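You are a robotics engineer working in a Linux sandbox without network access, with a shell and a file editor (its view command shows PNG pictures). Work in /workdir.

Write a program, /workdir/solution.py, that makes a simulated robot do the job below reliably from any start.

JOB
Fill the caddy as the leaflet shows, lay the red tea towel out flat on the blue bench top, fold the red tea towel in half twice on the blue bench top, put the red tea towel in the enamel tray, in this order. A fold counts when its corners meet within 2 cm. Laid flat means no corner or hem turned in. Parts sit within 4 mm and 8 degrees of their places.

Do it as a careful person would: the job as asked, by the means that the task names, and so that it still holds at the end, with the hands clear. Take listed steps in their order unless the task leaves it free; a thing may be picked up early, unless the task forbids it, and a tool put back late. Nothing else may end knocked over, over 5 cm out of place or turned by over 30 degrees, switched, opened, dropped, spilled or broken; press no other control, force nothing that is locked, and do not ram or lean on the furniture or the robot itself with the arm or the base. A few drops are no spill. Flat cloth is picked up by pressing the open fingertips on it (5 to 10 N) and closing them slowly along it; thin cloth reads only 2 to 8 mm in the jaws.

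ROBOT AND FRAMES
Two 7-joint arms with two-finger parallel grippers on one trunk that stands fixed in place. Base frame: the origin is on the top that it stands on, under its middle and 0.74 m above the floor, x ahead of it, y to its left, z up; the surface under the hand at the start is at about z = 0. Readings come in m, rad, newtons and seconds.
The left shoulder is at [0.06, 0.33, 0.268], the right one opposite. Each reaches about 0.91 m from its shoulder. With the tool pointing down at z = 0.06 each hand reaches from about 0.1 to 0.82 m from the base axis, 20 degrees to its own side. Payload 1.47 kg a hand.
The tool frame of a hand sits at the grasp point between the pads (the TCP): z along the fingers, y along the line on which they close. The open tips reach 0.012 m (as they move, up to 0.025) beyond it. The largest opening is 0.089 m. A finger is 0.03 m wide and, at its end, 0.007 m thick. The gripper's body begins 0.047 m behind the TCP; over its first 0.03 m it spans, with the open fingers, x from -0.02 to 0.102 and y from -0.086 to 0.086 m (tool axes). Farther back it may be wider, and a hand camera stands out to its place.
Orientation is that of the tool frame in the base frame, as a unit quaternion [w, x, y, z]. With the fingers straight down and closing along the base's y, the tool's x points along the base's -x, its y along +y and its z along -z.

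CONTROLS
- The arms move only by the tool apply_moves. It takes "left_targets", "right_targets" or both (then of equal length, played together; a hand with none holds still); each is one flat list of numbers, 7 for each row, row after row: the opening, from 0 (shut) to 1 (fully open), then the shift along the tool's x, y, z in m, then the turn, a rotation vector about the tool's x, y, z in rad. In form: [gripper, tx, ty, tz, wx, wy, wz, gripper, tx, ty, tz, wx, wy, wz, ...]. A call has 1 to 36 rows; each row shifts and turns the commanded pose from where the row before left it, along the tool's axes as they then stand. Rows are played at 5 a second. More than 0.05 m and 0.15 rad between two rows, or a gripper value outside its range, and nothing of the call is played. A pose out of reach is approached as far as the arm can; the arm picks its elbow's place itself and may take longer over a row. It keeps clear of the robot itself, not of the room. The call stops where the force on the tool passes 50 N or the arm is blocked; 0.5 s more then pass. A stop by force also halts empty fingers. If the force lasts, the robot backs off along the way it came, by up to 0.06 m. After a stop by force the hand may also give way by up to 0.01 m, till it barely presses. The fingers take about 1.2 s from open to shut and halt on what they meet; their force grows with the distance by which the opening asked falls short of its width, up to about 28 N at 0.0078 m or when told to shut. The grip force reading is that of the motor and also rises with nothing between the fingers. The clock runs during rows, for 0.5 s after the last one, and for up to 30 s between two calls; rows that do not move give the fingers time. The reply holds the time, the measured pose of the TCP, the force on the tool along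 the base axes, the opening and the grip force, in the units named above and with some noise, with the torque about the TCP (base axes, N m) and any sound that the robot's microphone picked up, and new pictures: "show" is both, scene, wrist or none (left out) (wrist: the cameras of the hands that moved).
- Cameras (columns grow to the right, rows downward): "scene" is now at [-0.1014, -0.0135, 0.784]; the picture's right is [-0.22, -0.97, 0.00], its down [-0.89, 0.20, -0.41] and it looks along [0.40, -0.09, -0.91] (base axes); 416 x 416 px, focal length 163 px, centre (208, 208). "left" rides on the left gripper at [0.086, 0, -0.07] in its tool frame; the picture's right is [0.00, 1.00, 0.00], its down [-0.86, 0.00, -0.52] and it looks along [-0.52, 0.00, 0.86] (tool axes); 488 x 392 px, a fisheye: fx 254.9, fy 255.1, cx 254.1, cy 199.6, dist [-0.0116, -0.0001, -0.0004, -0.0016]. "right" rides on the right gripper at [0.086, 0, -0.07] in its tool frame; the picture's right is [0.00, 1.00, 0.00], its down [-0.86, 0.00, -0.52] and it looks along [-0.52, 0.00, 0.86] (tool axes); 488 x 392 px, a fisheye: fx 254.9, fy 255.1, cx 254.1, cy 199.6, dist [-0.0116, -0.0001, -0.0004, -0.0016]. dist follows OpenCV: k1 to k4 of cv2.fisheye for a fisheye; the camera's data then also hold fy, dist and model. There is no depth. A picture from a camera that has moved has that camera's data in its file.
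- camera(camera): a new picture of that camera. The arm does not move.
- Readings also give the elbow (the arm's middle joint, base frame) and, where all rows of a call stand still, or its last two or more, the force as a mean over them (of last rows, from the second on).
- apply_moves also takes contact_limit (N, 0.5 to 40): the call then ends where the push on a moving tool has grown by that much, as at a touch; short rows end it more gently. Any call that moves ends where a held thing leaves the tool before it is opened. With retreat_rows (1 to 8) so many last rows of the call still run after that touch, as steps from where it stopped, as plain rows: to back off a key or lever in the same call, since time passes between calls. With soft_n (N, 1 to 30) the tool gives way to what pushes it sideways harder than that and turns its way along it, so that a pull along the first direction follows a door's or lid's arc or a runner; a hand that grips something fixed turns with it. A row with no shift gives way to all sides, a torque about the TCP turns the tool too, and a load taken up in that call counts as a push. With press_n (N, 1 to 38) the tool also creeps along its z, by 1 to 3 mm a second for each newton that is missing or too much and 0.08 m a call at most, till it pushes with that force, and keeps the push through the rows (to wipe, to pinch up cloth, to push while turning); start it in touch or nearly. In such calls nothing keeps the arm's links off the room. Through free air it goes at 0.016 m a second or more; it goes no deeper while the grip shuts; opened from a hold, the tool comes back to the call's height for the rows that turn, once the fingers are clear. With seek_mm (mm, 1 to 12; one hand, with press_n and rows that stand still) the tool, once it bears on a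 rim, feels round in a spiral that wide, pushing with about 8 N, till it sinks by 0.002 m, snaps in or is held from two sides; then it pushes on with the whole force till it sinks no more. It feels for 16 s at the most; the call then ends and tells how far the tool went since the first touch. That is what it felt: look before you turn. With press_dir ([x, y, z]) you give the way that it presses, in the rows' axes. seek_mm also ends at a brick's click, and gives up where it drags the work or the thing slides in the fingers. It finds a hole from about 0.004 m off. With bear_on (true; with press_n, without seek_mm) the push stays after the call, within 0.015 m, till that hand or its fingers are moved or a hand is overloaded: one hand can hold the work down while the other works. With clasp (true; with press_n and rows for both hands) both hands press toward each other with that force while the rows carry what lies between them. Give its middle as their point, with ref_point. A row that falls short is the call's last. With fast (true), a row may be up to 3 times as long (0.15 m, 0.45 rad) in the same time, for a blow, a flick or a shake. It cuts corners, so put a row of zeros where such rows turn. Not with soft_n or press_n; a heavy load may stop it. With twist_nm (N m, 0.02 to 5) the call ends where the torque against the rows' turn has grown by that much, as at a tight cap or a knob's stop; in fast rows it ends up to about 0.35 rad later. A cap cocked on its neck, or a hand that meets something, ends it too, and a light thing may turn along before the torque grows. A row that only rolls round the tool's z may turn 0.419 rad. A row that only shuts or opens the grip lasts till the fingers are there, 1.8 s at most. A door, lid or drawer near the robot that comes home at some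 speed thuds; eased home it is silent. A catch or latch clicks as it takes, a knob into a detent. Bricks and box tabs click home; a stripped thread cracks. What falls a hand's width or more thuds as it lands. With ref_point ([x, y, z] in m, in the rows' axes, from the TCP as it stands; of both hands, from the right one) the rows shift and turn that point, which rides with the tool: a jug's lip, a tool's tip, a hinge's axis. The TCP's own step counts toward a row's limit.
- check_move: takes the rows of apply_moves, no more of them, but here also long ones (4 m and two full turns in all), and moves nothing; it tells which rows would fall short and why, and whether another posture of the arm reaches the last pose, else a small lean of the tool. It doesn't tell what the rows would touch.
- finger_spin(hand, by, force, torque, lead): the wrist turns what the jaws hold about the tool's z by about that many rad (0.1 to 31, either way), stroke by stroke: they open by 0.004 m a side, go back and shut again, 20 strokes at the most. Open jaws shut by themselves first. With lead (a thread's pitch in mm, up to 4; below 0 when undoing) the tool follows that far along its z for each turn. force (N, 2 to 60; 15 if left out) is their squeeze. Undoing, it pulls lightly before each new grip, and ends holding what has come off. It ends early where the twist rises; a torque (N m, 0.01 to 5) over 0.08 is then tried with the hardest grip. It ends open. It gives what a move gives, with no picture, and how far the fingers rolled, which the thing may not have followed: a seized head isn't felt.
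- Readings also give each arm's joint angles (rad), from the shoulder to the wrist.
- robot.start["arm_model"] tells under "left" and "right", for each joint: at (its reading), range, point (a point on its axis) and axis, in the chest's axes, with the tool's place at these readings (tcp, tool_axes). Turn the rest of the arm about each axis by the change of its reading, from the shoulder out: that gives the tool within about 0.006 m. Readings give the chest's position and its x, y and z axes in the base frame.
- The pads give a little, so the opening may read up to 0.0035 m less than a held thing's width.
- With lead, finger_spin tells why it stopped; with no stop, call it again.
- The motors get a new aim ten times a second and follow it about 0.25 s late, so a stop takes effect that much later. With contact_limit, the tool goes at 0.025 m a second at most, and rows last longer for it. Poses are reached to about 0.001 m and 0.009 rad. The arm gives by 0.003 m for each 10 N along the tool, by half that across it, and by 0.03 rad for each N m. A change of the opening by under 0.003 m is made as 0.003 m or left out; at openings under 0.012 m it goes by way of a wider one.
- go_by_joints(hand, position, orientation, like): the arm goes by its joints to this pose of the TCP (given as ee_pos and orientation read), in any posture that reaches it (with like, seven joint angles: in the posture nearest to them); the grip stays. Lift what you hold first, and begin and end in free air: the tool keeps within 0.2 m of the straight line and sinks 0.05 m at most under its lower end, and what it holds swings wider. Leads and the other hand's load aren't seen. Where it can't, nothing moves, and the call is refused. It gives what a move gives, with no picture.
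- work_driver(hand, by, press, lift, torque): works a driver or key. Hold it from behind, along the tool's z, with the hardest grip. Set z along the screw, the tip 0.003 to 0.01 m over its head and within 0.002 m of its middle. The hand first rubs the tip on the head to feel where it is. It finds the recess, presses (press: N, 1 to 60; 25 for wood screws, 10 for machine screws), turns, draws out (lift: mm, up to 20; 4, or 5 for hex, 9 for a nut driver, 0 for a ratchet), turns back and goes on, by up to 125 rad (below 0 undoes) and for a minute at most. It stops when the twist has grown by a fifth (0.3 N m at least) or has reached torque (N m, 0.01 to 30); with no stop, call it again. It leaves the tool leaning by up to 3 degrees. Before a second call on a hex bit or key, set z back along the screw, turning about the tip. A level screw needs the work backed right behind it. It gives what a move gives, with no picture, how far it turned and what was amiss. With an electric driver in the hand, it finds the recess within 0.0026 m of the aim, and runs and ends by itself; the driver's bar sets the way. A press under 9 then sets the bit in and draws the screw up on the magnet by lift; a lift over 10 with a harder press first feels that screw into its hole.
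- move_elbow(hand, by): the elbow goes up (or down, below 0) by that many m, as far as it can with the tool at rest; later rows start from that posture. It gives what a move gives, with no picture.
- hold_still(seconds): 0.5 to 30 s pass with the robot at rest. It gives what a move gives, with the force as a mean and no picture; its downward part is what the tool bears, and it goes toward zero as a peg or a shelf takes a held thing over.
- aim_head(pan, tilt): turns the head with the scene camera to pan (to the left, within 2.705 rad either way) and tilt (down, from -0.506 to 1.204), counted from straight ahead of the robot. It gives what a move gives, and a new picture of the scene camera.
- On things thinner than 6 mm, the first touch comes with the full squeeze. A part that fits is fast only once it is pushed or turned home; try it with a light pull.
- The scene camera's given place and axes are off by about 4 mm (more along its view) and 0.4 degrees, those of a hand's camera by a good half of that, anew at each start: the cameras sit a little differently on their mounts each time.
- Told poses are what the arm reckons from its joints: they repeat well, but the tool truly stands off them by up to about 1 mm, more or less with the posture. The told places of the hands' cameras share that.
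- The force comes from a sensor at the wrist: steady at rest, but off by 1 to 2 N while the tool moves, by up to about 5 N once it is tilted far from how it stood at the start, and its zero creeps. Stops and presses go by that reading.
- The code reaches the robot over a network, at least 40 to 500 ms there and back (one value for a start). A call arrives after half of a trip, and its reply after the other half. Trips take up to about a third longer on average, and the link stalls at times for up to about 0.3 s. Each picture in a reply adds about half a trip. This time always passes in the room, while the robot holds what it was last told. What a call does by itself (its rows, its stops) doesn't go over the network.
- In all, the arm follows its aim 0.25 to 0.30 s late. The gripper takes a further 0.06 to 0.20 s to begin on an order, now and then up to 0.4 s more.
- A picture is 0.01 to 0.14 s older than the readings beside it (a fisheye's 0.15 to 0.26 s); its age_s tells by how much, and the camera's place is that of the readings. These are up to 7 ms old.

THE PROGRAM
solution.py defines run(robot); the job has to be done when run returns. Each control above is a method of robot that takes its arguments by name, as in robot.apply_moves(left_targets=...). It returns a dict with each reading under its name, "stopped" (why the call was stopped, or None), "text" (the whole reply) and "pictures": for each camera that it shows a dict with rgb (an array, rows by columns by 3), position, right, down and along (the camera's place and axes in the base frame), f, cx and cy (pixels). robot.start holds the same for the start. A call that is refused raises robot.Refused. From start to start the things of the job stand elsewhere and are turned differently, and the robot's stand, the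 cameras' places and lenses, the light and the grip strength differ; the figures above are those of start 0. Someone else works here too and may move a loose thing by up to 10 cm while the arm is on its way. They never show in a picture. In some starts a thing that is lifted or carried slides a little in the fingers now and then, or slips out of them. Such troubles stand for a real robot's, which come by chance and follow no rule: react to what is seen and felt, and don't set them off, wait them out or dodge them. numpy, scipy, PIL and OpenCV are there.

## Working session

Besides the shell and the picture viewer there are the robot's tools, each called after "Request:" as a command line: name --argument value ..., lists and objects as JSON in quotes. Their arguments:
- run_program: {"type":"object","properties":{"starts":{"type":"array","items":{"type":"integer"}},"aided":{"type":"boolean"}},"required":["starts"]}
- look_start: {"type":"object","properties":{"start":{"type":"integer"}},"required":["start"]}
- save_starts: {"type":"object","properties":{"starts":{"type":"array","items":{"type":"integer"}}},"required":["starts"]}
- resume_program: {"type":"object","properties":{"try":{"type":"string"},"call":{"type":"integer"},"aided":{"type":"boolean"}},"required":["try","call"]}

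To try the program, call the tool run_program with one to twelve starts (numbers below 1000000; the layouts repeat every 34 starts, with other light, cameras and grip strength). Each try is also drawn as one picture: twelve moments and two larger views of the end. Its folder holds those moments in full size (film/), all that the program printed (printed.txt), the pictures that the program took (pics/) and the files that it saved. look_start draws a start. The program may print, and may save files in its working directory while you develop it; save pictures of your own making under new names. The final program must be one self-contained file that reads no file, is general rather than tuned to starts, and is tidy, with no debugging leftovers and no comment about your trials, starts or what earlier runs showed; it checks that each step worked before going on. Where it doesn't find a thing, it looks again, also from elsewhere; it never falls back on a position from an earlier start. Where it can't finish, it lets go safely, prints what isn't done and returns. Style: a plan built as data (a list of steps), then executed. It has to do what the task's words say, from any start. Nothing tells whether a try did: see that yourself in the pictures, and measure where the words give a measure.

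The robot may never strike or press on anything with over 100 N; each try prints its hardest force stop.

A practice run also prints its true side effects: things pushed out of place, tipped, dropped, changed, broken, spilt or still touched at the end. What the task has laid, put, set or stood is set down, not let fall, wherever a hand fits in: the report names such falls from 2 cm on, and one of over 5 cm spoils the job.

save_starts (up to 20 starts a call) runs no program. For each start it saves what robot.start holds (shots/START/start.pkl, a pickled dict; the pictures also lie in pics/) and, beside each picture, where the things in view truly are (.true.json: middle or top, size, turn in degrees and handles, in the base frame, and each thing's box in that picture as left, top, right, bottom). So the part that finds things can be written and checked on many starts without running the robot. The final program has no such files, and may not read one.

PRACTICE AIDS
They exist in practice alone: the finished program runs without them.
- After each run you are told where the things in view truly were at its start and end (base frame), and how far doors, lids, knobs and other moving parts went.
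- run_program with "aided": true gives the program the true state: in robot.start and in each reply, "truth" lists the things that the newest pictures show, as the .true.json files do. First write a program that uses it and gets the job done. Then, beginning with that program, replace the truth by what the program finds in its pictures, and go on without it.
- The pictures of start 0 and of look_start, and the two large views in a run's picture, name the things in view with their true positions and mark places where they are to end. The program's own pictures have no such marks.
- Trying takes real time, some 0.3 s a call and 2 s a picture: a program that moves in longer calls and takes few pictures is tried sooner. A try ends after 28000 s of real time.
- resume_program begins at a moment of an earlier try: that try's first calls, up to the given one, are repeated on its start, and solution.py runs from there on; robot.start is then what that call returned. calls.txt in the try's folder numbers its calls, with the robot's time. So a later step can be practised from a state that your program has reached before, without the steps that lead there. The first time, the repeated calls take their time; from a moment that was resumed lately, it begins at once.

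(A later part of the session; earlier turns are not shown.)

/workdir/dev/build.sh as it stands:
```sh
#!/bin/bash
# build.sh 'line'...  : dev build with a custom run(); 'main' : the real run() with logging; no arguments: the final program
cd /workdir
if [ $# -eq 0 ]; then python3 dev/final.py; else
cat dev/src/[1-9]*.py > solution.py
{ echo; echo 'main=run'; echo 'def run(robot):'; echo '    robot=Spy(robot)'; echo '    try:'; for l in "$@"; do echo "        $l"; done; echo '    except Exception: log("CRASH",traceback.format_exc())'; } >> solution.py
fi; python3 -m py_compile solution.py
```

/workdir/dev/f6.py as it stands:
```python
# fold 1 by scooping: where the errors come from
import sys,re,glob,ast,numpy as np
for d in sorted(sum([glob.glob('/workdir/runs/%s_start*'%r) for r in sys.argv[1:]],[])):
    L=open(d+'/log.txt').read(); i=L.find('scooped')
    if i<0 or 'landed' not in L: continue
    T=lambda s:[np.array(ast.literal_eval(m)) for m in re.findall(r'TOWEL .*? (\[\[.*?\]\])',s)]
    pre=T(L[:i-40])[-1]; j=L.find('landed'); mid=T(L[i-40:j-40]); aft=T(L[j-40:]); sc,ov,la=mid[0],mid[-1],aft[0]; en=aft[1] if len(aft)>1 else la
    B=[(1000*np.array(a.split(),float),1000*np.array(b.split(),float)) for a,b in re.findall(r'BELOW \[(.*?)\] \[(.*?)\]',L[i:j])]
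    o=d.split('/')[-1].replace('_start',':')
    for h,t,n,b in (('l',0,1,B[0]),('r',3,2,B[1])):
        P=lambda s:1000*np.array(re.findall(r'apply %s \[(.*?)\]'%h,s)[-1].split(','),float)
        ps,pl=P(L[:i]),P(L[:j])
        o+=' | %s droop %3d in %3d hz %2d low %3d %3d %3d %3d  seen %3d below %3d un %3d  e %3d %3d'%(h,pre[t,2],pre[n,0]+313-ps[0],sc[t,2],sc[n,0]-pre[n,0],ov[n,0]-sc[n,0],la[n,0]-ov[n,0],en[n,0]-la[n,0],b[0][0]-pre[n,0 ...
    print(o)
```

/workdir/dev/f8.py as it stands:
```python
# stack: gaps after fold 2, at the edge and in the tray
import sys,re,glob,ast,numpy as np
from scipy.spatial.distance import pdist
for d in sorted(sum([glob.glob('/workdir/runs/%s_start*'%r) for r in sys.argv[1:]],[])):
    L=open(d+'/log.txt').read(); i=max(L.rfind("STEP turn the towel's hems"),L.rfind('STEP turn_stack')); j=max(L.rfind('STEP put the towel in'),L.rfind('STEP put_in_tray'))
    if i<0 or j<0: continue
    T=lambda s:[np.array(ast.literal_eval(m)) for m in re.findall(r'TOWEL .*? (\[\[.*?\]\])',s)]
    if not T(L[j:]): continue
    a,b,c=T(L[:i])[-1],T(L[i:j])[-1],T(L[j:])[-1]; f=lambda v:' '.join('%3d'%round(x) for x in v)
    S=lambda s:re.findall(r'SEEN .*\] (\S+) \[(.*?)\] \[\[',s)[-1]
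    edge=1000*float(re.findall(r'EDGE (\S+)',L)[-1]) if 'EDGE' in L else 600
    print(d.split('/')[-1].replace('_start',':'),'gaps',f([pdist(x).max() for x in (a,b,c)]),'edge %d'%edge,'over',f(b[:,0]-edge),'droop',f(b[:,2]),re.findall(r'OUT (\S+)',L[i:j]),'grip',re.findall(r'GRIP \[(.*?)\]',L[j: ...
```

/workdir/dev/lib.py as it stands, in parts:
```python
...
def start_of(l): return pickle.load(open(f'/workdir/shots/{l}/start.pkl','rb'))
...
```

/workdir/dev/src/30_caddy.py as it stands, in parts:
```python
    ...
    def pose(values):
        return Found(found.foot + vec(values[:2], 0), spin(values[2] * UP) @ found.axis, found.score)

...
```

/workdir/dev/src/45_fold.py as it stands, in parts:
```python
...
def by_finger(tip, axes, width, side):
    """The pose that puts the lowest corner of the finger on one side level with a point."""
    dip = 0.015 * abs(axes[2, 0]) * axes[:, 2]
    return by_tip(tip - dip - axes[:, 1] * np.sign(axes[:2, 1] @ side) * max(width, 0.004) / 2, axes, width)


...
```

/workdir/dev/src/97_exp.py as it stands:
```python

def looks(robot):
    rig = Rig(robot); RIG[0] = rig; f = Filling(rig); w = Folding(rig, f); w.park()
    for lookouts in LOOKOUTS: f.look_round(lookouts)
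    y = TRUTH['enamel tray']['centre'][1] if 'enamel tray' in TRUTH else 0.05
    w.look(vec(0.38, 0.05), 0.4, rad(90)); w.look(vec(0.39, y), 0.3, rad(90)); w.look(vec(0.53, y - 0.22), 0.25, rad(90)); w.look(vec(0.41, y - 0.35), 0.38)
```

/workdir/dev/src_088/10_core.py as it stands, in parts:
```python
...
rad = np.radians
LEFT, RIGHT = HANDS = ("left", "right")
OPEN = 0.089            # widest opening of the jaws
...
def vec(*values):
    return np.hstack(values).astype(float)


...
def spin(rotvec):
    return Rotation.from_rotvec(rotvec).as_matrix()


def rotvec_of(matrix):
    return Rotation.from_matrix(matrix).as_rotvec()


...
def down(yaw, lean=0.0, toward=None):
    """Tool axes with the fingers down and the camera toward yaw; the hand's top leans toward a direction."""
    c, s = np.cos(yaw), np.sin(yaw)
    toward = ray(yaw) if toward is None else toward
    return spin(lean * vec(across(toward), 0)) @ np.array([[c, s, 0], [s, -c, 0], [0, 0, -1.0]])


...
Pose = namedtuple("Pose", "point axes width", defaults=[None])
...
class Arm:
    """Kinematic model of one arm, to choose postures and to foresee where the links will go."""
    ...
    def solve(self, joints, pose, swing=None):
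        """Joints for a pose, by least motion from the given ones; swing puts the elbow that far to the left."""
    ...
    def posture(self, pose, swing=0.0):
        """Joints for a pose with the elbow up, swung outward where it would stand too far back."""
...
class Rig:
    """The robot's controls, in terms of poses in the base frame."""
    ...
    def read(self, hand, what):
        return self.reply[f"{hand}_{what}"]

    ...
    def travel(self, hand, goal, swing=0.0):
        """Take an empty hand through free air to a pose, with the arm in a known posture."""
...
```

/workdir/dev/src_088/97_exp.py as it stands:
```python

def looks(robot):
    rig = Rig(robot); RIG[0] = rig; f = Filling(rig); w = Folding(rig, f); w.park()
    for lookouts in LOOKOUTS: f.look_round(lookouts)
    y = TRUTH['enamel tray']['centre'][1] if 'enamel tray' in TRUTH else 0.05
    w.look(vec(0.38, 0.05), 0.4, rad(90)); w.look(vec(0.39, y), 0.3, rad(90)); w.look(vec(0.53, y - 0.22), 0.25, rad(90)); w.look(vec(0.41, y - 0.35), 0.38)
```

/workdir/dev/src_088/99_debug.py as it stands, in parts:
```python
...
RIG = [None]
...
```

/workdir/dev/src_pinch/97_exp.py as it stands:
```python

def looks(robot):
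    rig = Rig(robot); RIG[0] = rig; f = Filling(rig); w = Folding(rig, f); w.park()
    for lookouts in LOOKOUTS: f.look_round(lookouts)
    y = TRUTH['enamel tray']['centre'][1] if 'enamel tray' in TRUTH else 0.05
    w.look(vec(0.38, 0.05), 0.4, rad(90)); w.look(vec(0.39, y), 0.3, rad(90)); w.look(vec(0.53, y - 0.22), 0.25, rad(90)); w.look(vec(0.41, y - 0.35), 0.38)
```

Request:
run_program --starts '[206,232,67,306,309,310,312,316,318,320,322,324]' --aided true

```text
start 206: the program ran to its end; ended at 524 s after 273 calls; force stops 0; side effects: none; picture: runs/090_start206/film.png
truly, at the start (base frame, m): sauce caddy middle [0.481, -0.634, 0.017], turned 99.0 degrees; tomato sauce bottle middle [0.223, -0.537, 0.065], turned 164.0 degrees; mustard bottle middle [0.32, -0.835, 0.065], turned 127.0 degrees; relish bottle middle [0.25, -0.711, 0.065], turned 68.0 degrees; salt pot middle [0.521, -0.788, 0.035], turned -81.0 degrees; pepper pot middle [0.414, -0.846, 0.035], turned 29.0 degrees; herb pot middle [0.307, -0.634, 0.035], turned -90.0 degrees; red tea towel middle [0.318, -0.291, 0.003], its own corners [[0.39, -0.25, 0.002], [0.133, -0.088, 0.004], [0.307, -0.316, 0.002], [0.498, -0.494, 0.004]], 72% lying open; blue bench top top [0.24, -0.3, 0.0], turned 90.0 degrees; towel tray top [0.395, 0.045, 0.004], turned 90.0 degrees; leaflet middle [0.069, -0.622, 0.133], turned 87.0 degrees; enamel tray middle [0.395, 0.045, 0.015], turned 90.0 degrees
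truly, at the end (base frame, m): sauce caddy middle [0.481, -0.633, 0.017], turned 99.0 degrees; mustard bottle middle [0.453, -0.639, 0.073], turned 122.0 degrees; relish bottle middle [0.441, -0.574, 0.073], turned 57.0 degrees; pepper pot middle [0.514, -0.628, 0.043], turned 21.0 degrees; herb pot middle [0.502, -0.567, 0.043], turned -95.0 degrees; red tea towel middle [0.407, 0.048, 0.009], its own corners [[0.516, 0.116, 0.007], [0.519, 0.119, 0.005], [0.513, 0.122, 0.009], [0.514, 0.12, 0.008]], 26% lying open; blue bench top top [0.24, -0.3, 0.0], turned 90.0 degrees; towel tray top [0.395, 0.045, 0.004], turned 90.0 degrees; enamel tray middle [0.395, 0.045, 0.015], turned 90.0 degrees
The caddy is filled, and the towel lies folded in the tray.

start 232: the program ran to its end; ended at 552 s after 276 calls; force stops 0; side effects: none; picture: runs/090_start232/film.png
truly, at the start (base frame, m): sauce caddy middle [0.49, -0.637, 0.017], turned 95.0 degrees; tomato sauce bottle middle [0.285, -0.61, 0.065], turned -142.0 degrees; mustard bottle middle [0.362, -0.716, 0.065], turned -14.0 degrees; relish bottle middle [0.287, -0.695, 0.065], turned -72.0 degrees; salt pot middle [0.402, -0.806, 0.035], turned 136.0 degrees; pepper pot middle [0.305, -0.512, 0.035], turned -87.0 degrees; herb pot middle [0.374, -0.585, 0.035], turned -122.0 degrees; red tea towel middle [0.373, -0.308, 0.003], its own corners [[0.445, -0.269, 0.002], [0.19, -0.104, 0.004], [0.361, -0.333, 0.002], [0.551, -0.513, 0.004]], 72% lying open; blue bench top top [0.24, -0.3, 0.0], turned 90.0 degrees; towel tray top [0.395, 0.045, 0.004], turned 90.0 degrees; leaflet middle [0.072, -0.689, 0.133], turned 81.0 degrees; enamel tray middle [0.395, 0.045, 0.015],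 turned 90.0 degrees
truly, at the end (base frame, m): sauce caddy middle [0.491, -0.639, 0.017], turned 95.0 degrees; mustard bottle middle [0.462, -0.639, 0.073], turned -6.0 degrees; relish bottle middle [0.457, -0.578, 0.073], turned -97.0 degrees; herb pot middle [0.519, -0.574, 0.043], turned 18.0 degrees; red tea towel middle [0.406, 0.048, 0.009], its own corners [[0.516, 0.122, 0.007], [0.517, 0.125, 0.005], [0.51, 0.122, 0.009], [0.512, 0.116, 0.008]], 26% lying open; blue bench top top [0.24, -0.3, 0.0], turned 90.0 degrees; towel tray top [0.395, 0.045, 0.004], turned 90.0 degrees; enamel tray middle [0.395, 0.045, 0.015], turned 90.0 degrees
The caddy is filled, and the towel lies folded in the tray.

start 67: the program ran to its end; ended at 520 s after 261 calls; force stops 0; side effects: none; picture: runs/090_start67/film.png
truly, at the start (base frame, m): sauce caddy middle [0.447, -0.584, 0.017], turned -82.0 degrees; tomato sauce bottle middle [0.321, -0.472, 0.065], turned 178.0 degrees; mustard bottle middle [0.151, -0.745, 0.065], turned 73.0 degrees; relish bottle middle [0.19, -0.51, 0.065], turned 12.0 degrees; salt pot middle [0.336, -0.675, 0.035], turned -154.0 degrees; pepper pot middle [0.329, -0.77, 0.035], turned 120.0 degrees; herb pot middle [0.304, -0.558, 0.035], turned -167.0 degrees; red tea towel middle [0.334, -0.239, 0.003], its own corners [[0.406, -0.197, 0.002], [0.146, -0.04, 0.005], [0.322, -0.265, 0.002], [0.517, -0.44, 0.004]], 72% lying open; blue bench top top [0.19, -0.25, 0.0], turned 90.0 degrees; towel tray top [0.345, 0.095, 0.004], turned 90.0 degrees; leaflet middle [-0.013, -0.648, 0.133], turned 96.0 degrees; enamel tray middle [0.345, 0.095, 0.015], turned 90.0 degrees
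truly, at the end (base frame, m): sauce caddy middle [0.455, -0.584, 0.017], turned -83.0 degrees; tomato sauce bottle middle [0.479, -0.517, 0.073], turned 171.0 degrees; mustard bottle middle [0.484, -0.581, 0.073], turned 81.0 degrees; salt pot middle [0.414, -0.524, 0.043], turned -177.0 degrees; pepper pot middle [0.422, -0.588, 0.043], turned 95.0 degrees; red tea towel middle [0.349, 0.1, 0.008], its own corners [[0.461, 0.17, 0.007], [0.462, 0.169, 0.005], [0.453, 0.182, 0.009], [0.455, 0.174, 0.008]], 28% lying open; blue bench top top [0.19, -0.25, 0.0], turned 90.0 degrees; towel tray top [0.345, 0.095, 0.004], turned 90.0 degrees; enamel tray middle [0.345, 0.095, 0.015], turned 90.0 degrees
The caddy is filled, and the towel lies folded in the tray.

start 306: the program ran to its end; ended at 577 s after 262 calls; force stops 0; side effects: none; picture: runs/090_start306/film.png
truly, at the start (base frame, m): sauce caddy middle [0.497, -0.673, 0.017], turned 100.0 degrees; tomato sauce bottle middle [0.262, -0.492, 0.065], turned 70.0 degrees; mustard bottle middle [0.37, -0.644, 0.065], turned 105.0 degrees; relish bottle middle [0.398, -0.833, 0.065], turned -137.0 degrees; salt pot middle [0.256, -0.585, 0.035], turned 15.0 degrees; pepper pot middle [0.348, -0.561, 0.035], turned -8.0 degrees; herb pot middle [0.273, -0.718, 0.035], turned 79.0 degrees; red tea towel middle [0.312, -0.293, 0.003], its own corners [[0.385, -0.255, 0.002], [0.136, -0.082, 0.004], [0.298, -0.318, 0.002], [0.483, -0.504, 0.004]], 72% lying open; blue bench top top [0.24, -0.3, 0.0], turned 90.0 degrees; towel tray top [0.395, 0.045, 0.004], turned 90.0 degrees; leaflet middle [0.045, -0.658, 0.133], turned 81.0 degrees; enamel tray middle [0.395, 0.045, 0.015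], turned 90.0 degrees
truly, at the end (base frame, m): sauce caddy middle [0.5, -0.679, 0.017], turned 96.0 degrees; relish bottle middle [0.461, -0.618, 0.073], turned -147.0 degrees; herb pot middle [0.525, -0.614, 0.043], turned 70.0 degrees; red tea towel middle [0.408, 0.047, 0.009], its own corners [[0.521, 0.124, 0.005], [0.526, 0.109, 0.005], [0.51, 0.124, 0.012], [0.515, 0.117, 0.011]], 26% lying open; blue bench top top [0.24, -0.3, 0.0], turned 90.0 degrees; towel tray top [0.395, 0.045, 0.004], turned 90.0 degrees; enamel tray middle [0.395, 0.045, 0.015], turned 90.0 degrees
The caddy is filled, and the towel lies folded in the tray.

start 309: the program ran to its end; ended at 479 s after 243 calls; force stops 0; side effects: none; picture: runs/090_start309/film.png
truly, at the start (base frame, m): sauce caddy middle [0.506, -0.653, 0.017], turned 86.0 degrees; tomato sauce bottle middle [0.224, -0.671, 0.065], turned -95.0 degrees; mustard bottle middle [0.308, -0.792, 0.065], turned -123.0 degrees; relish bottle middle [0.15, -0.44, 0.065], turned -43.0 degrees; salt pot middle [0.212, -0.778, 0.035], turned -10.0 degrees; pepper pot middle [0.39, -0.646, 0.035], turned -39.0 degrees; herb pot middle [0.352, -0.578, 0.035], turned -52.0 degrees; red tea towel middle [0.331, -0.295, 0.003], its own corners [[0.404, -0.256, 0.002], [0.152, -0.087, 0.004], [0.318, -0.319, 0.002], [0.505, -0.503, 0.004]], 72% lying open; blue bench top top [0.24, -0.3, 0.0], turned 90.0 degrees; towel tray top [0.395, 0.045, 0.004], turned 90.0 degrees; leaflet middle [0.017, -0.722, 0.133], turned 94.0 degrees; enamel tray middle [0.395, 0.045, 0.015], turned 90.0 degrees
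truly, at the end (base frame, m): sauce caddy middle [0.506, -0.653, 0.017], turned 86.0 degrees; relish bottle middle [0.48, -0.589, 0.073], turned -47.0 degrees; herb pot middle [0.543, -0.593, 0.043], turned -85.0 degrees; red tea towel middle [0.401, 0.044, 0.009], its own corners [[0.514, 0.108, 0.008], [0.517, 0.102, 0.005], [0.516, 0.111, 0.01], [0.518, 0.103, 0.009]], 27% lying open; blue bench top top [0.24, -0.3, 0.0], turned 90.0 degrees; towel tray top [0.395, 0.045, 0.004], turned 90.0 degrees; enamel tray middle [0.395, 0.045, 0.015], turned 90.0 degrees
The caddy is filled, and the towel lies folded in the tray.

start 310: the program ran to its end; ended at 587 s after 279 calls; force stops 0; side effects: none; picture: runs/090_start310/film.png
truly, at the start (base frame, m): sauce caddy middle [0.49, -0.675, 0.017], turned 83.0 degrees; tomato sauce bottle middle [0.267, -0.471, 0.065], turned -164.0 degrees; mustard bottle middle [0.29, -0.551, 0.065], turned 171.0 degrees; relish bottle middle [0.268, -0.711, 0.065], turned 119.0 degrees; salt pot middle [0.262, -0.634, 0.035], turned 145.0 degrees; pepper pot middle [0.365, -0.527, 0.035], turned -10.0 degrees; herb pot middle [0.315, -0.822, 0.035], turned -14.0 degrees; red tea towel middle [0.401, -0.303, 0.003], its own corners [[0.476, -0.266, 0.002], [0.228, -0.09, 0.004], [0.388, -0.327, 0.002], [0.569, -0.516, 0.004]], 72% lying open; blue bench top top [0.24, -0.3, 0.0], turned 90.0 degrees; towel tray top [0.395, 0.045, 0.004], turned 90.0 degrees; leaflet middle [0.038, -0.659, 0.133], turned 95.0 degrees; enamel tray middle [0.395, 0.045, 0.015], turned 90.0 degrees
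truly, at the end (base frame, m): sauce caddy middle [0.49, -0.675, 0.017], turned 84.0 degrees; relish bottle middle [0.466, -0.609, 0.073], turned 113.0 degrees; herb pot middle [0.529, -0.615, 0.043], turned -20.0 degrees; red tea towel middle [0.402, 0.048, 0.008], its own corners [[0.518, 0.116, 0.006], [0.522, 0.086, 0.005], [0.501, 0.127, 0.007], [0.519, 0.122, 0.008]], 27% lying open; blue bench top top [0.24, -0.3, 0.0], turned 90.0 degrees; towel tray top [0.395, 0.045, 0.004], turned 90.0 degrees; enamel tray middle [0.395, 0.045, 0.015], turned 90.0 degrees
The caddy is filled, and the towel lies folded in the tray.

start 312: the program ran to its end; ended at 545 s after 252 calls; force stops 0; side effects: none; picture: runs/090_start312/film.png
truly, at the start (base frame, m): sauce caddy middle [0.489, -0.563, 0.017], turned 93.0 degrees; tomato sauce bottle middle [0.322, -0.533, 0.065], turned 14.0 degrees; mustard bottle middle [0.385, -0.569, 0.065], turned 88.0 degrees; relish bottle middle [0.344, -0.417, 0.065], turned -19.0 degrees; salt pot middle [0.268, -0.712, 0.035], turned -92.0 degrees; pepper pot middle [0.355, -0.724, 0.035], turned 61.0 degrees; herb pot middle [0.385, -0.648, 0.035], turned 36.0 degrees; red tea towel middle [0.398, -0.201, 0.003], its own corners [[0.471, -0.161, 0.002], [0.216, 0.005, 0.004], [0.387, -0.227, 0.002], [0.575, -0.407, 0.003]], 72% lying open; blue bench top top [0.24, -0.2, 0.0], turned 90.0 degrees; towel tray top [0.395, 0.145, 0.004], turned 90.0 degrees; leaflet middle [0.113, -0.644, 0.133], turned 85.0 degrees; enamel tray middle [0.395, 0.145, 0.015], turned 90.0 degrees
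truly, at the end (base frame, m): sauce caddy middle [0.489, -0.563, 0.017], turned 93.0 degrees; red tea towel middle [0.401, 0.145, 0.008], its own corners [[0.515, 0.213, 0.006], [0.517, 0.212, 0.005], [0.509, 0.217, 0.009], [0.51, 0.214, 0.008]], 27% lying open; blue bench top top [0.24, -0.2, 0.0], turned 90.0 degrees; towel tray top [0.395, 0.145, 0.004], turned 90.0 degrees; enamel tray middle [0.395, 0.145, 0.015], turned 90.0 degrees
The caddy is filled, and the towel lies folded in the tray.

start 316: the program ran to its end; ended at 583 s after 281 calls; force stops 0; side effects: none; picture: runs/090_start316/film.png
truly, at the start (base frame, m): sauce caddy middle [0.507, -0.657, 0.017], turned 86.0 degrees; tomato sauce bottle middle [0.329, -0.558, 0.065], turned 68.0 degrees; mustard bottle middle [0.271, -0.733, 0.065], turned -35.0 degrees; salt pot middle [0.296, -0.863, 0.035], turned 66.0 degrees; pepper pot middle [0.41, -0.801, 0.035], turned -124.0 degrees; red tea towel middle [0.353, -0.288, 0.003], its own corners [[0.425, -0.248, 0.002], [0.171, -0.084, 0.004], [0.341, -0.314, 0.002], [0.531, -0.494, 0.004]], 72% lying open; blue bench top top [0.24, -0.3, 0.0], turned 90.0 degrees; towel tray top [0.395, 0.045, 0.004], turned 90.0 degrees; leaflet middle [0.096, -0.765, 0.133], turned 87.0 degrees; enamel tray middle [0.395, 0.045, 0.015], turned 90.0 degrees
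truly, at the end (base frame, m): sauce caddy middle [0.507, -0.657, 0.017], turned 86.0 degrees; tomato sauce bottle middle [0.472, -0.718, 0.073], turned 65.0 degrees; mustard bottle middle [0.477, -0.657, 0.073], turned -39.0 degrees; relish bottle middle [0.48, -0.594, 0.073], turned 28.0 degrees; pepper pot middle [0.54, -0.66, 0.043], turned -128.0 degrees; herb pot middle [0.544, -0.596, 0.043], turned 130.0 degrees; red tea towel middle [0.375, -0.027, 0.013], its own corners [[0.504, 0.123, 0.007], [0.497, 0.115, 0.005], [0.458, -0.138, 0.003], [0.455, -0.139, 0.001]], 39% lying open; blue bench top top [0.24, -0.3, 0.0], turned 90.0 degrees; towel tray top [0.395, 0.045, 0.004], turned 90.0 degrees
Trying again to put the towel in the tray: the towel has not stayed folded: it covers 0.261 by 0.349 m.
Stopped: the towel's end does not hang over the bench's edge. Not done: put the towel in the tray.

start 318: the program ran to its end; ended at 547 s after 277 calls; force stops 0; side effects: none; picture: runs/090_start318/film.png
truly, at the start (base frame, m): sauce caddy middle [0.519, -0.647, 0.017], turned 87.0 degrees; tomato sauce bottle middle [0.222, -0.618, 0.065], turned 99.0 degrees; mustard bottle middle [0.367, -0.752, 0.065], turned 22.0 degrees; relish bottle middle [0.258, -0.791, 0.065], turned 118.0 degrees; salt pot middle [0.331, -0.544, 0.035], turned 139.0 degrees; pepper pot middle [0.412, -0.554, 0.035], turned 8.0 degrees; herb pot middle [0.295, -0.723, 0.035], turned -114.0 degrees; red tea towel middle [0.403, -0.297, 0.003], its own corners [[0.478, -0.261, 0.002], [0.232, -0.082, 0.004], [0.39, -0.321, 0.002], [0.569, -0.511, 0.004]], 72% lying open; blue bench top top [0.24, -0.3, 0.0], turned 90.0 degrees; towel tray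 top [0.395, 0.045, 0.004], turned 90.0 degrees; leaflet middle [0.066, -0.662, 0.133], turned 94.0 degrees; enamel tray middle [0.395, 0.045, 0.015], turned 90.0 degrees
truly, at the end (base frame, m): sauce caddy middle [0.518, -0.647, 0.017], turned 87.0 degrees; mustard bottle middle [0.487, -0.646, 0.073], turned 19.0 degrees; relish bottle middle [0.491, -0.584, 0.073], turned 114.0 degrees; herb pot middle [0.554, -0.586, 0.043], turned -118.0 degrees; red tea towel middle [0.395, 0.045, 0.008], its own corners [[0.507, 0.114, 0.006], [0.506, 0.103, 0.005], [0.504, 0.123, 0.009], [0.507, 0.124, 0.008]], 28% lying open; blue bench top top [0.24, -0.3, 0.0], turned 90.0 degrees; towel tray top [0.395, 0.045, 0.004], turned 90.0 degrees; enamel tray middle [0.395, 0.045, 0.015], turned 90.0 degrees
The caddy is filled, and the towel lies folded in the tray.

start 320: the program ran to its end; ended at 447 s after 244 calls; force stops 0; side effects: none; picture: runs/090_start320/film.png
truly, at the start (base frame, m): sauce caddy middle [0.488, -0.777, 0.017], turned 93.0 degrees; tomato sauce bottle middle [0.28, -0.578, 0.065], turned -60.0 degrees; mustard bottle middle [0.377, -0.597, 0.065], turned -60.0 degrees; relish bottle middle [0.531, -0.561, 0.065], turned 30.0 degrees; salt pot middle [0.316, -0.742, 0.035], turned 73.0 degrees; pepper pot middle [0.486, -0.629, 0.035], turned 134.0 degrees; herb pot middle [0.235, -0.682, 0.035], turned -152.0 degrees; red tea towel middle [0.371, -0.292, 0.003], its own corners [[0.444, -0.251, 0.002], [0.187, -0.088, 0.005], [0.358, -0.317, 0.002], [0.55, -0.496, 0.004]], 72% lying open; blue bench top top [0.24, -0.3, 0.0], turned 90.0 degrees; towel tray top [0.395, 0.045, 0.004], turned 90.0 degrees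; leaflet middle [0.058, -0.686, 0.133], turned 83.0 degrees; enamel tray middle [0.395, 0.045, 0.015], turned 90.0 degrees
truly, at the end (base frame, m): red tea towel middle [0.396, 0.057, 0.009], its own corners [[0.519, 0.11, 0.005], [0.516, 0.076, 0.005], [0.503, 0.121, 0.009], [0.516, 0.114, 0.01]], 27% lying open; blue bench top top [0.24, -0.3, 0.0], turned 90.0 degrees; towel tray top [0.395, 0.045, 0.004], turned 90.0 degrees; enamel tray middle [0.395, 0.045, 0.015], turned 90.0 degrees
The caddy is filled, and the towel lies folded in the tray.

start 322: the program ran to its end; ended at 723 s after 372 calls; force stops 0; side effects: none; picture: runs/090_start322/film.png
truly, at the start (base frame, m): sauce caddy middle [0.514, -0.582, 0.017], turned 88.0 degrees; tomato sauce bottle middle [0.371, -0.592, 0.065], turned -136.0 degrees; mustard bottle middle [0.226, -0.561, 0.065], turned 146.0 degrees; relish bottle middle [0.236, -0.711, 0.065], turned -11.0 degrees; salt pot middle [0.29, -0.388, 0.035], turned -108.0 degrees; pepper pot middle [0.366, -0.426, 0.035], turned 4.0 degrees; herb pot middle [0.31, -0.456, 0.035], turned -61.0 degrees; red tea towel middle [0.394, -0.225, 0.003], its own corners [[0.463, -0.18, 0.002], [0.196, -0.036, 0.004], [0.383, -0.251, 0.002], [0.587, -0.416, 0.004]], 72% lying open; blue bench top top [0.24, -0.2, 0.0], turned 90.0 degrees; towel tray top [0.395, 0.145, 0.004], turned 90.0 degrees; leaflet middle [0.066, -0.636, 0.133], turned 93.0 degrees; enamel tray middle [0.395, 0.145, 0.015], turned 90.0 degrees
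truly, at the end (base frame, m): sauce caddy middle [0.515, -0.583, 0.017], turned 87.0 degrees; relish bottle middle [0.49, -0.518, 0.073], turned -13.0 degrees; herb pot middle [0.549, -0.522, 0.043], turned -123.0 degrees; red tea towel middle [0.402, 0.145, 0.009], its own corners [[0.518, 0.211, 0.007], [0.514, 0.217, 0.005], [0.512, 0.215, 0.01], [0.513, 0.212, 0.008]], 27% lying open; blue bench top top [0.24, -0.2, 0.0], turned 90.0 degrees; towel tray top [0.395, 0.145, 0.004], turned 90.0 degrees; enamel tray middle [0.395, 0.145, 0.015], turned 90.0 degrees
Trying again to fold the towel in half: the towel's hem does not hang over the bench's edge.
The caddy is filled, and the towel lies folded in the tray.

start 324: the program ran to its end; ended at 548 s after 263 calls; force stops 0; side effects: none; picture: runs/090_start324/film.png
truly, at the start (base frame, m): sauce caddy middle [0.491, -0.749, 0.017], turned -89.0 degrees; tomato sauce bottle middle [0.41, -0.609, 0.065], turned -77.0 degrees; mustard bottle middle [0.309, -0.595, 0.065], turned 45.0 degrees; relish bottle middle [0.109, -0.453, 0.065], turned -69.0 degrees; salt pot middle [0.538, -0.544, 0.035], turned 103.0 degrees; pepper pot middle [0.309, -0.837, 0.035], turned -179.0 degrees; herb pot middle [0.38, -0.762, 0.035], turned 118.0 degrees; red tea towel middle [0.398, -0.296, 0.003], its own corners [[0.47, -0.258, 0.002], [0.222, -0.085, 0.004], [0.384, -0.321, 0.002], [0.569, -0.506, 0.004]], 72% lying open; blue bench top top [0.24, -0.3, 0.0], turned 90.0 degrees; towel tray top [0.395, 0.045, 0.004], turned 90.0 degrees; leaflet middle [0.05, -0.735, 0.133], turned 102.0 degrees; enamel tray middle [0.395, 0.045, 0.015], turned 90.0 degrees
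truly, at the end (base frame, m): sauce caddy middle [0.492, -0.749, 0.017], turned -89.0 degrees; red tea towel middle [0.41, 0.049, 0.01], its own corners [[0.519, 0.119, 0.005], [0.52, 0.11, 0.005], [0.515, 0.128, 0.009], [0.519, 0.127, 0.008]], 26% lying open; blue bench top top [0.24, -0.3, 0.0], turned 90.0 degrees; towel tray top [0.395, 0.045, 0.004], turned 90.0 degrees; enamel tray middle [0.395, 0.045, 0.015], turned 90.0 degrees
The caddy is filled, and the towel lies folded in the tray.
```

```bash
cd /workdir; python3 dev/sum.py 090 | cut -c1-200; python3 dev/f6.py 090; python3 dev/f7.py 090 | cut -c1-150; python3 dev/f8.py 090
```

```text
67 | flat 0.99/0.005 n1 | short [-2 3] | f1 [-1 -1 2] [4 0 2] | out -07,-01,-01 | f2 13 | end 16 top 0.033 rim ['-0.0191'] g 0.004
206 | flat 1.0/0.006 n2 | short [-0 -1] | f1 [3 -2 2] [0 0 2] | out -04,-00,03 | f2 6 | end 7 top 0.032 rim ['-0.0127'] g 0.0039
232 | flat 1.0/0.014 n3 | short [-3 -1] | f1 [5 -3 2] [7 -1 2] | out -03,06,-01 | f2 12 | end 10 top 0.04 rim ['-0.0181'] g 0.0059
306 | flat 1.0/0.003 n1 | short [-2 1] | f1 [-15 -9 3] [1 -2 1] | out 01,05,00 | f2 29 | end 23 top 0.037 rim ['-0.0177'] g 0.0056
309 | flat 1.0/0.006 n1 | short [-0 -1] | f1 [-6 -8 2] [6 -1 2] | out -04,-02 | f2 11 | end 10 top 0.033 rim ['-0.0128'] g 0.0044
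310 | flat 1.0/0.008 n1 | short [-1 -1] | f1 [-24 -14 10] [1 -11 2] | out -03,-02 | f2 45 | end 46 top 0.026 rim ['-0.0220'] g 0.0044 | TROUBLE stopped in row 5 (right hand): the held thing left the t
312 | flat 0.99/0.005 n2 | short [-2 3] | f1 [-2 -5 3] [0 2 2] | out -00,-01 | f2 6 | end 10 top 0.033 rim ['-0.0198'] g 0.004
316 | flat 1.0/0.01 n3 | short [-1 1] | f1 [-4 -5 15] [-1 -4 2] | out -00,02,-0.141 | f2 139 | end 266 top 0.054 rim ['0.1576'] g 0.0115 | RETRY the towel has not stayed folded: it covers 0.261 by 0.3
318 | flat 1.0/0.008 n3 | short [-0 1] | f1 [-1 -1 16] [-4 1 1] | out 03,05,00 | f2 17 | end 21 top 0.025 rim ['-0.0205'] g 0.0039
320 | flat 1.0/0.012 n1 | short [-1 0] | f1 [-23 -9 3] [3 -8 1] | out -02,02 | f2 43 | end 47 top 0.026 rim ['0.0002'] g 0.0119
322 | flat 0.99/0.004 n2 | short [1 -4][-5 -2][-5 -1][44 45][-1 0] | f1 [7 3 3] [2 4 2] | out -02,04,01 | f2 9 | end 7 top 0.033 rim ['-0.0192'] g 0.0043 | TROUBLE stopped in row 6 (right hand): the h
324 | flat 1.0/0.004 n1 | short [-2 3] | f1 [-7 -2 7] [0 0 2] | out 00,01 | f2 18 | end 19 top 0.034 rim ['-0.0138'] g 0.006 | TROUBLE stopped in row 5 (right hand): the held thing left the tool; t
090:206 | l droop  -5 in  11 hz 31 low   5   0   0  -1  seen   4 below   2 un  23  e   3  -2 | r droop   0 in   8 hz 28 low   7   0   0  -1  seen   3 below   2 un  24  e   0   0
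090:232 | l droop  -7 in   9 hz 26 low   5   0   0  -1  seen   6 below   3 un  23  e   5  -3 | r droop   0 in   8 hz 28 low   5  -1  -1  -4  seen   4 below   3 un  25  e   7  -1
090:306 | l droop  -6 in  12 hz 34 low  12   0   0   0  seen   4 below   2 un  32  e -15  -9 | r droop  -1 in  10 hz 32 low   4  -1   0   0  seen   1 below   3 un  24  e   1  -2
090:309 | l droop  -7 in  15 hz 37 low   4   2   0   0  seen   1 below   0 un  26  e  -6  -8 | r droop   0 in   8 hz 30 low   5  -4   0   0  seen   3 below   1 un  22  e   6  -1
090:310 | l droop  -6 in  17 hz 21 low  13   0   0   0  seen  -2 below  -3 un  47  e -24 -14 | r droop   0 in  11 hz 33 low   5  -2  -1   0  seen   1 below   0 un  24  e   1 -11
090:312 | l droop  -6 in  13 hz 38 low   6   0   0   0  seen   2 below   4 un  23  e  -2  -5 | r droop   1 in  10 hz 30 low   5  -1  -1   0  seen   1 below   1 un  24  e   0   2
090:316 | l droop  -6 in  12 hz 12 low  13  -1   0   0  seen   3 below   3 un  32  e  -4  -5 | r droop   0 in  12 hz 32 low   4   0  -1   0  seen  -1 below   1 un  23  e  -1  -4
090:318 | l droop  -6 in  15 hz 17 low  15   0   1   0  seen   1 below  -3 un  22  e  -1  -1 | r droop   0 in  12 hz 32 low   4   0   0  -1  seen  -1 below   0 un  26  e  -4   1
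090:320 | l droop  -7 in  14 hz 34 low   9   1   0   0  seen   1 below  -1 un  41  e -23  -9 | r droop  -2 in  16 hz 32 low   1  -3  -1  -2  seen  -4 below  -2 un  24  e   3  -8
090:322 | l droop  -5 in  11 hz 27 low   3   0   0   0  seen   4 below   2 un  19  e   7   3 | r droop   0 in   8 hz 30 low   5  -2  -1   0  seen   3 below   2 un  25  e   2   4
090:324 | l droop  -7 in  12 hz 31 low  12  -1   0   0  seen   3 below   1 un  23  e  -7  -2 | r droop   0 in  12 hz 33 low   4  -1  -1   0  seen   0 below   0 un  26  e   0   0
090:67 | l droop  -2 in  11 hz 27 low   4   2   3   0  seen   4 below   1 un  22  e  -1  -1 | r droop   0 in  12 hz 32 low   3  -5  -1   0  seen  -1 below   1 un  25  e   4   0
090:206 over  17  16 droop  -3  -1 len 456 tcp-near 445 | held -14 -49  -6 , -18 -47  -6 | un  19  21 land-low  23 lowmove   0 | e   4  -2 ['0.0028', 
090:232 over  12  14 droop   0   1 len 456 tcp-near 446 | held  -2 -51  -5 ,  -3 -43  -2 | un  20  24 land-low  23 lowmove  -1 | e   2   4 ['0.0027', 
090:306 over  15  18 droop  -4  -3 len 453 tcp-near 444 | held  -8 -52  -6 , -10 -50  -3 | un  19  26 land-low  28 lowmove -12 | e  18  -2 ['0.0029', 
090:309 over  14  15 droop   0   1 len 456 tcp-near 443 | held -10 -58  -7 , -11 -52  -3 | un  19  23 land-low  17 lowmove  -1 | e  -3   0 ['0.0028', 
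090:310 over  15  26 droop  -2  -3 len 455 tcp-near 438 | held -11 -53  -8 , -15 -51   4 | un  19  37 land-low  24 lowmove -14 | e   9 -22 ['0.0023', 
090:312 over  17  15 droop  -3   0 len 454 tcp-near 444 | held -12 -49  -6 , -13 -48  -6 | un  17  19 land-low  18 lowmove   0 | e   0   0 ['0.0027', 
090:316 over  16  20 droop  -4  -3 len 456 tcp-near 444 | held -12 -50  -8 , -14 -50  -3 | un -106 -103 land-low  20 lowmove -11 | e 136  -5 ['0.0026'
090:318 over  20  20 droop  -4  -2 len 456 tcp-near 447 | held  10 -48  -2 , -10 -50  -5 | un  18  21 land-low  16 lowmove   0 | e  -3 -11 ['0.0029', 
090:320 over  16  23 droop  -4  -5 len 455 tcp-near 440 | held -12 -57 -11 , -14 -54   0 | un  18  33 land-low  27 lowmove -14 | e  15 -18 ['0.0025', 
090:322 over  18  16 droop  -6   0 len 456 tcp-near 444 | held -14 -51  -4 , -15 -48  -5 | un  20  20 land-low  17 lowmove   0 | e  -3   2 ['0.0028', 
090:324 over  17  18 droop  -5   0 len 455 tcp-near 444 | held -11 -52  -4 , -13 -50  -3 | un  19  23 land-low  22 lowmove  -2 | e   3 -12 ['0.0028', 
090:67 over  21  21 droop  -5  -2 len 457 tcp-near 442 | held -11 -57  -4 , -11 -53  -3 | un  16  19 land-low  21 lowmove   0 | e   4  -8 ['0.0029', '
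090:206 gaps   7  12   8 edge 600 over  22  22  19  20 droop  -6 -12  -1  -2 ['0.003'] grip 0.0045 end z   7   5   9   8 0.241 0.17  | 0.2426 0.1798 ['-0.0127']
090:232 gaps  12  16  11 edge 600 over  23  23  21  23 droop  -2 -11   1  -1 ['0.006', '-0.001'] grip 0.0066 end z   7   5   9   8 0.228 0.17  | 0.234  0.1781 ['-0.0181']
090:306 gaps  29  38  23 edge 600 over  23  23   8  15 droop  -7 -23   9   7 ['0.005', '0.000'] grip 0.0068 end z   5   5  12  11 0.236 0.172 | 0.235  0.1726 ['-0.0177']
090:309 gaps  11  12  10 edge 598 over  12  18  16  20 droop   3  -5   5   3 ['-0.002'] grip 0.0044 end z   8   5  10   9 0.253  0.1706 | 0.2418 0.1855 ['-0.0128']
090:310 gaps  45  47  46 edge 597 over  21  30   8  26 droop  -1  -6   4   0 ['-0.002'] grip 0.0047 end z   6   5   7   8 0.2379 0.1778 | 0.242 0.169 ['-0.0220']
090:312 gaps   6  10  10 edge 599 over  17  20  17  19 droop   1  -6   3   2 ['-0.001'] grip 0.004 end z   6   5   9   8 0.2412 0.173  | 0.239  0.1788 ['-0.0198']
090:316 gaps 139 129 267 edge 599 over  29  22 -95 -93 droop -21 -29   8   9 ['0.002'] grip 0.0122 end z   7   5   3   1 0.2305 0.1722 | 0.3101 0.2629 ['0.1576']
090:318 gaps  18  19  21 edge 598 over  13  14  15  18 droop   1   0   5   2 ['0.005', '0.000'] grip 0.0039 end z   6   5   9   8 0.246  0.1709 | 0.245 0.177 ['-0.0205']
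090:320 gaps  44  47  47 edge 599 over  23  27   7  22 droop -11 -19   3  -4 ['0.002'] grip 0.0119 end z   5   5   9  10 0.239  0.1771 | 0.2454 0.1684 ['0.0002']
090:322 gaps   9   9   8 edge 601 over  18  15  18  18 droop  -1  -4   3   1 ['0.004', '0.001'] grip 0.0053 end z   7   5  10   8 0.2448 0.1737 | 0.2429 0.1792 ['-0.0192']
090:324 gaps  18  22  19 edge 599 over  23  24  20  24 droop  -3  -8   5   3 ['0.001'] grip 0.0072 end z   5   5   9   8 0.2358 0.1743 | 0.2367 0.1785 ['-0.0138']
090:67 gaps  13  17  16 edge 549 over  22  21  18  20 droop  -2  -9   2   0 ['-0.001'] grip 0.004 end z   7   5   9   8 0.2448 0.1709 | 0.246 0.179 ['-0.0191']
```

```bash
cd /workdir; cat > /tmp/a.py <<'E'
exec(open('/workdir/dev/lib.py').read())
a=Arm(start_of(0),LEFT); print(a.limits.round(2).tolist()); print(a.points.round(3).tolist())
ahead=vec(1,0)
for y in (-0.115,-0.1):
  for tilt in (15,20,25,28,31,35,40):
    j=a.posture(Pose(vec(0.56,y,0.13),down(rad(-90),-rad(tilt)))); best=None
    for lean in np.arange(10,45,0.5):
        ax=spin(rad(lean)*vec(0,1,0))@down(rad(-90),-rad(tilt)); ok=True; jj=j
        for x,z,w in ((0.63,-0.012,.085),(0.62,-0.03,.085),(0.605,-0.03,.085),(0.597,0.007,.085),(0.597,0.007,0)):
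            p=by_finger(vec(x,y,z),ax,w,ahead); jj=a.solve(jj,p) if jj is not None else None
            if jj is None or (np.minimum(jj-a.limits[:,0],a.limits[:,1]-jj)<0.02).any(): ok=False; break
        if not ok: break
        best=(lean,jj); j=jj
    if best: print(y,tilt,best[0],'window %.1f'%(85*np.sin(rad(best[0]))-30*np.sin(rad(tilt))*np.cos(rad(best[0]))),best[1].round(2))
E
python3 /tmp/a.py
```

```text
[[-3.05, 3.05], [-2.02, 2.06], [-3.05, 3.05], [-0.05, 3.16], [-3.05, 3.05], [-1.66, 3.11], [-3.05, 3.05]]
[[0.06, 0.33, 0.268], [0.06, 0.33, 0.268], [0.115, 0.29, 0.553], [0.152, 0.255, 0.541], [0.407, 0.017, 0.498], [0.407, 0.017, 0.498], [0.462, -0.035, 0.401]]
-0.115 15 18.5 window 19.6 [ 0.55  1.34 -0.03  0.49  0.42  1.47 -1.06]
-0.115 20 22.0 window 22.3 [ 0.52  1.35 -0.05  0.48  0.54  1.48 -1.09]
-0.115 25 25.5 window 25.1 [ 0.49  1.37 -0.07  0.49  0.66  1.49 -1.12]
-0.115 28 28.0 window 27.5 [ 0.47  1.41 -0.08  0.44  0.73  1.53 -1.12]
-0.115 31 30.0 window 29.1 [ 0.46  1.4  -0.1   0.48  0.8   1.52 -1.14]
-0.115 35 33.5 window 32.6 [ 0.43  1.45 -0.11  0.43  0.89  1.56 -1.13]
-0.115 40 38.0 window 37.1 [ 0.37  1.51  0.03  0.38  0.85  1.57 -1.09]
-0.1 15 20.5 window 22.5 [ 0.53  1.35 -0.03  0.46  0.43  1.51 -1.07]
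-0.1 20 24.0 window 25.2 [ 0.49  1.38 -0.05  0.44  0.55  1.54 -1.1 ]
-0.1 25 27.5 window 28.0 [ 0.46  1.4  -0.07  0.44  0.66  1.55 -1.12]
-0.1 28 29.5 window 29.6 [ 0.45  1.39 -0.08  0.47  0.74  1.55 -1.14]
-0.1 31 32.0 window 31.9 [ 0.42  1.45 -0.09  0.4   0.8   1.59 -1.12]
-0.1 35 35.0 window 34.7 [ 0.41  1.44 -0.12  0.45  0.9   1.59 -1.14]
-0.1 40 39.5 window 39.2 [ 0.38  1.49 -0.15  0.42  1.02  1.62 -1.12]
```

```bash
cd /workdir; cat >> dev/src/97_exp.py <<'E'

def reach_probe(robot):
    rig = Rig(robot); RIG[0] = rig; ahead = vec(1, 0); y = -0.118
    for tilt in (25, 28, 31):
        rig.travel(LEFT, Pose(vec(0.56, y, 0.13), down(rad(-90), -rad(tilt))))
        for lean in (22, 24, 26, 28, 30):
            ax = spin(rad(lean) * vec(0, 1, 0)) @ down(rad(-90), -rad(tilt))
            path = [rig.pose(LEFT)] + [by_finger(vec(x, y, z), ax, w, ahead) for x, z, w in ((0.62, -0.03, .088), (0.605, -0.03, .088), (0.597, 0.007, .088), (0.597, 0.007, 0))]
            rows = [vec(b.width / OPEN, a.axes.T @ (b.point - a.point), rotvec_of(a.axes.T @ b.axes)) for a, b in zip(path, path[1:])]
            print(tilt, lean, robot.r.check_move(left_targets=vec(*rows).tolist())['text'][:160].replace('\n', ' '))
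E
dev/build.sh 'reach_probe(robot)'
```

```text
(no output)
```

Request:
run_program --starts '[306]' --aided true

```text
start 306: the program ran to its end; ended at 8 s after 18 calls; force stops 0; side effects: none; picture: runs/091_start306/film.png
truly, at the start (base frame, m): sauce caddy middle [0.497, -0.673, 0.017], turned 100.0 degrees; tomato sauce bottle middle [0.262, -0.492, 0.065], turned 70.0 degrees; mustard bottle middle [0.37, -0.644, 0.065], turned 105.0 degrees; relish bottle middle [0.398, -0.833, 0.065], turned -137.0 degrees; salt pot middle [0.256, -0.585, 0.035], turned 15.0 degrees; pepper pot middle [0.348, -0.561, 0.035], turned -8.0 degrees; herb pot middle [0.273, -0.718, 0.035], turned 79.0 degrees; red tea towel middle [0.312, -0.293, 0.003], its own corners [[0.385, -0.255, 0.002], [0.136, -0.082, 0.004], [0.298, -0.318, 0.002], [0.483, -0.504, 0.004]], 72% lying open; blue bench top top [0.24, -0.3, 0.0], turned 90.0 degrees; towel tray top [0.395, 0.045, 0.004], turned 90.0 degrees; leaflet middle [0.045, -0.658, 0.133], turned 81.0 degrees; enamel tray middle [0.395, 0.045, 0.015], turned 90.0 degrees
truly, at the end (base frame, m): sauce caddy middle [0.497, -0.673, 0.017], turned 100.0 degrees; tomato sauce bottle middle [0.262, -0.492, 0.065], turned 70.0 degrees; mustard bottle middle [0.37, -0.644, 0.065], turned 105.0 degrees; relish bottle middle [0.398, -0.833, 0.065], turned -137.0 degrees; salt pot middle [0.256, -0.585, 0.035], turned 15.0 degrees; pepper pot middle [0.348, -0.561, 0.035], turned -8.0 degrees; herb pot middle [0.273, -0.718, 0.035], turned 79.0 degrees; red tea towel middle [0.312, -0.293, 0.003], its own corners [[0.385, -0.255, 0.002], [0.136, -0.082, 0.004], [0.298, -0.318, 0.002], [0.483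, -0.504, 0.004]], 72% lying open; blue bench top top [0.24, -0.3, 0.0], turned 90.0 degrees; towel tray top [0.395, 0.045, 0.004], turned 90.0 degrees; enamel tray middle [0.395, 0.045, 0.015], turned 90.0 degrees; leaflet middle [0.045, -0.658, 0.133], turned 81.0 degrees
25 22 every row is in reach
25 24 every row is in reach
25 26 every row is in reach
25 28 left hand would fall short: row 4 (row 4: the arm is stretched; short by 0.012 m and 0.0 rad; no clear posture reaches the last pose from here; it does with the
25 30 left hand would fall short: row 1, 4 (row 1: the arm is stretched; short by 0.004 m and 0.017 rad; no clear posture reaches the last pose from here; it does wit
28 22 every row is in reach
28 24 every row is in reach
28 26 every row is in reach
28 28 every row is in reach
28 30 left hand would fall short: row 4 (row 4: the arm is stretched; short by 0.01 m and 0.0 rad; no clear posture reaches the last pose from here; it does with the 
31 22 every row is in reach
31 24 every row is in reach
31 26 every row is in reach
31 28 every row is in reach
31 30 every row is in reach
```

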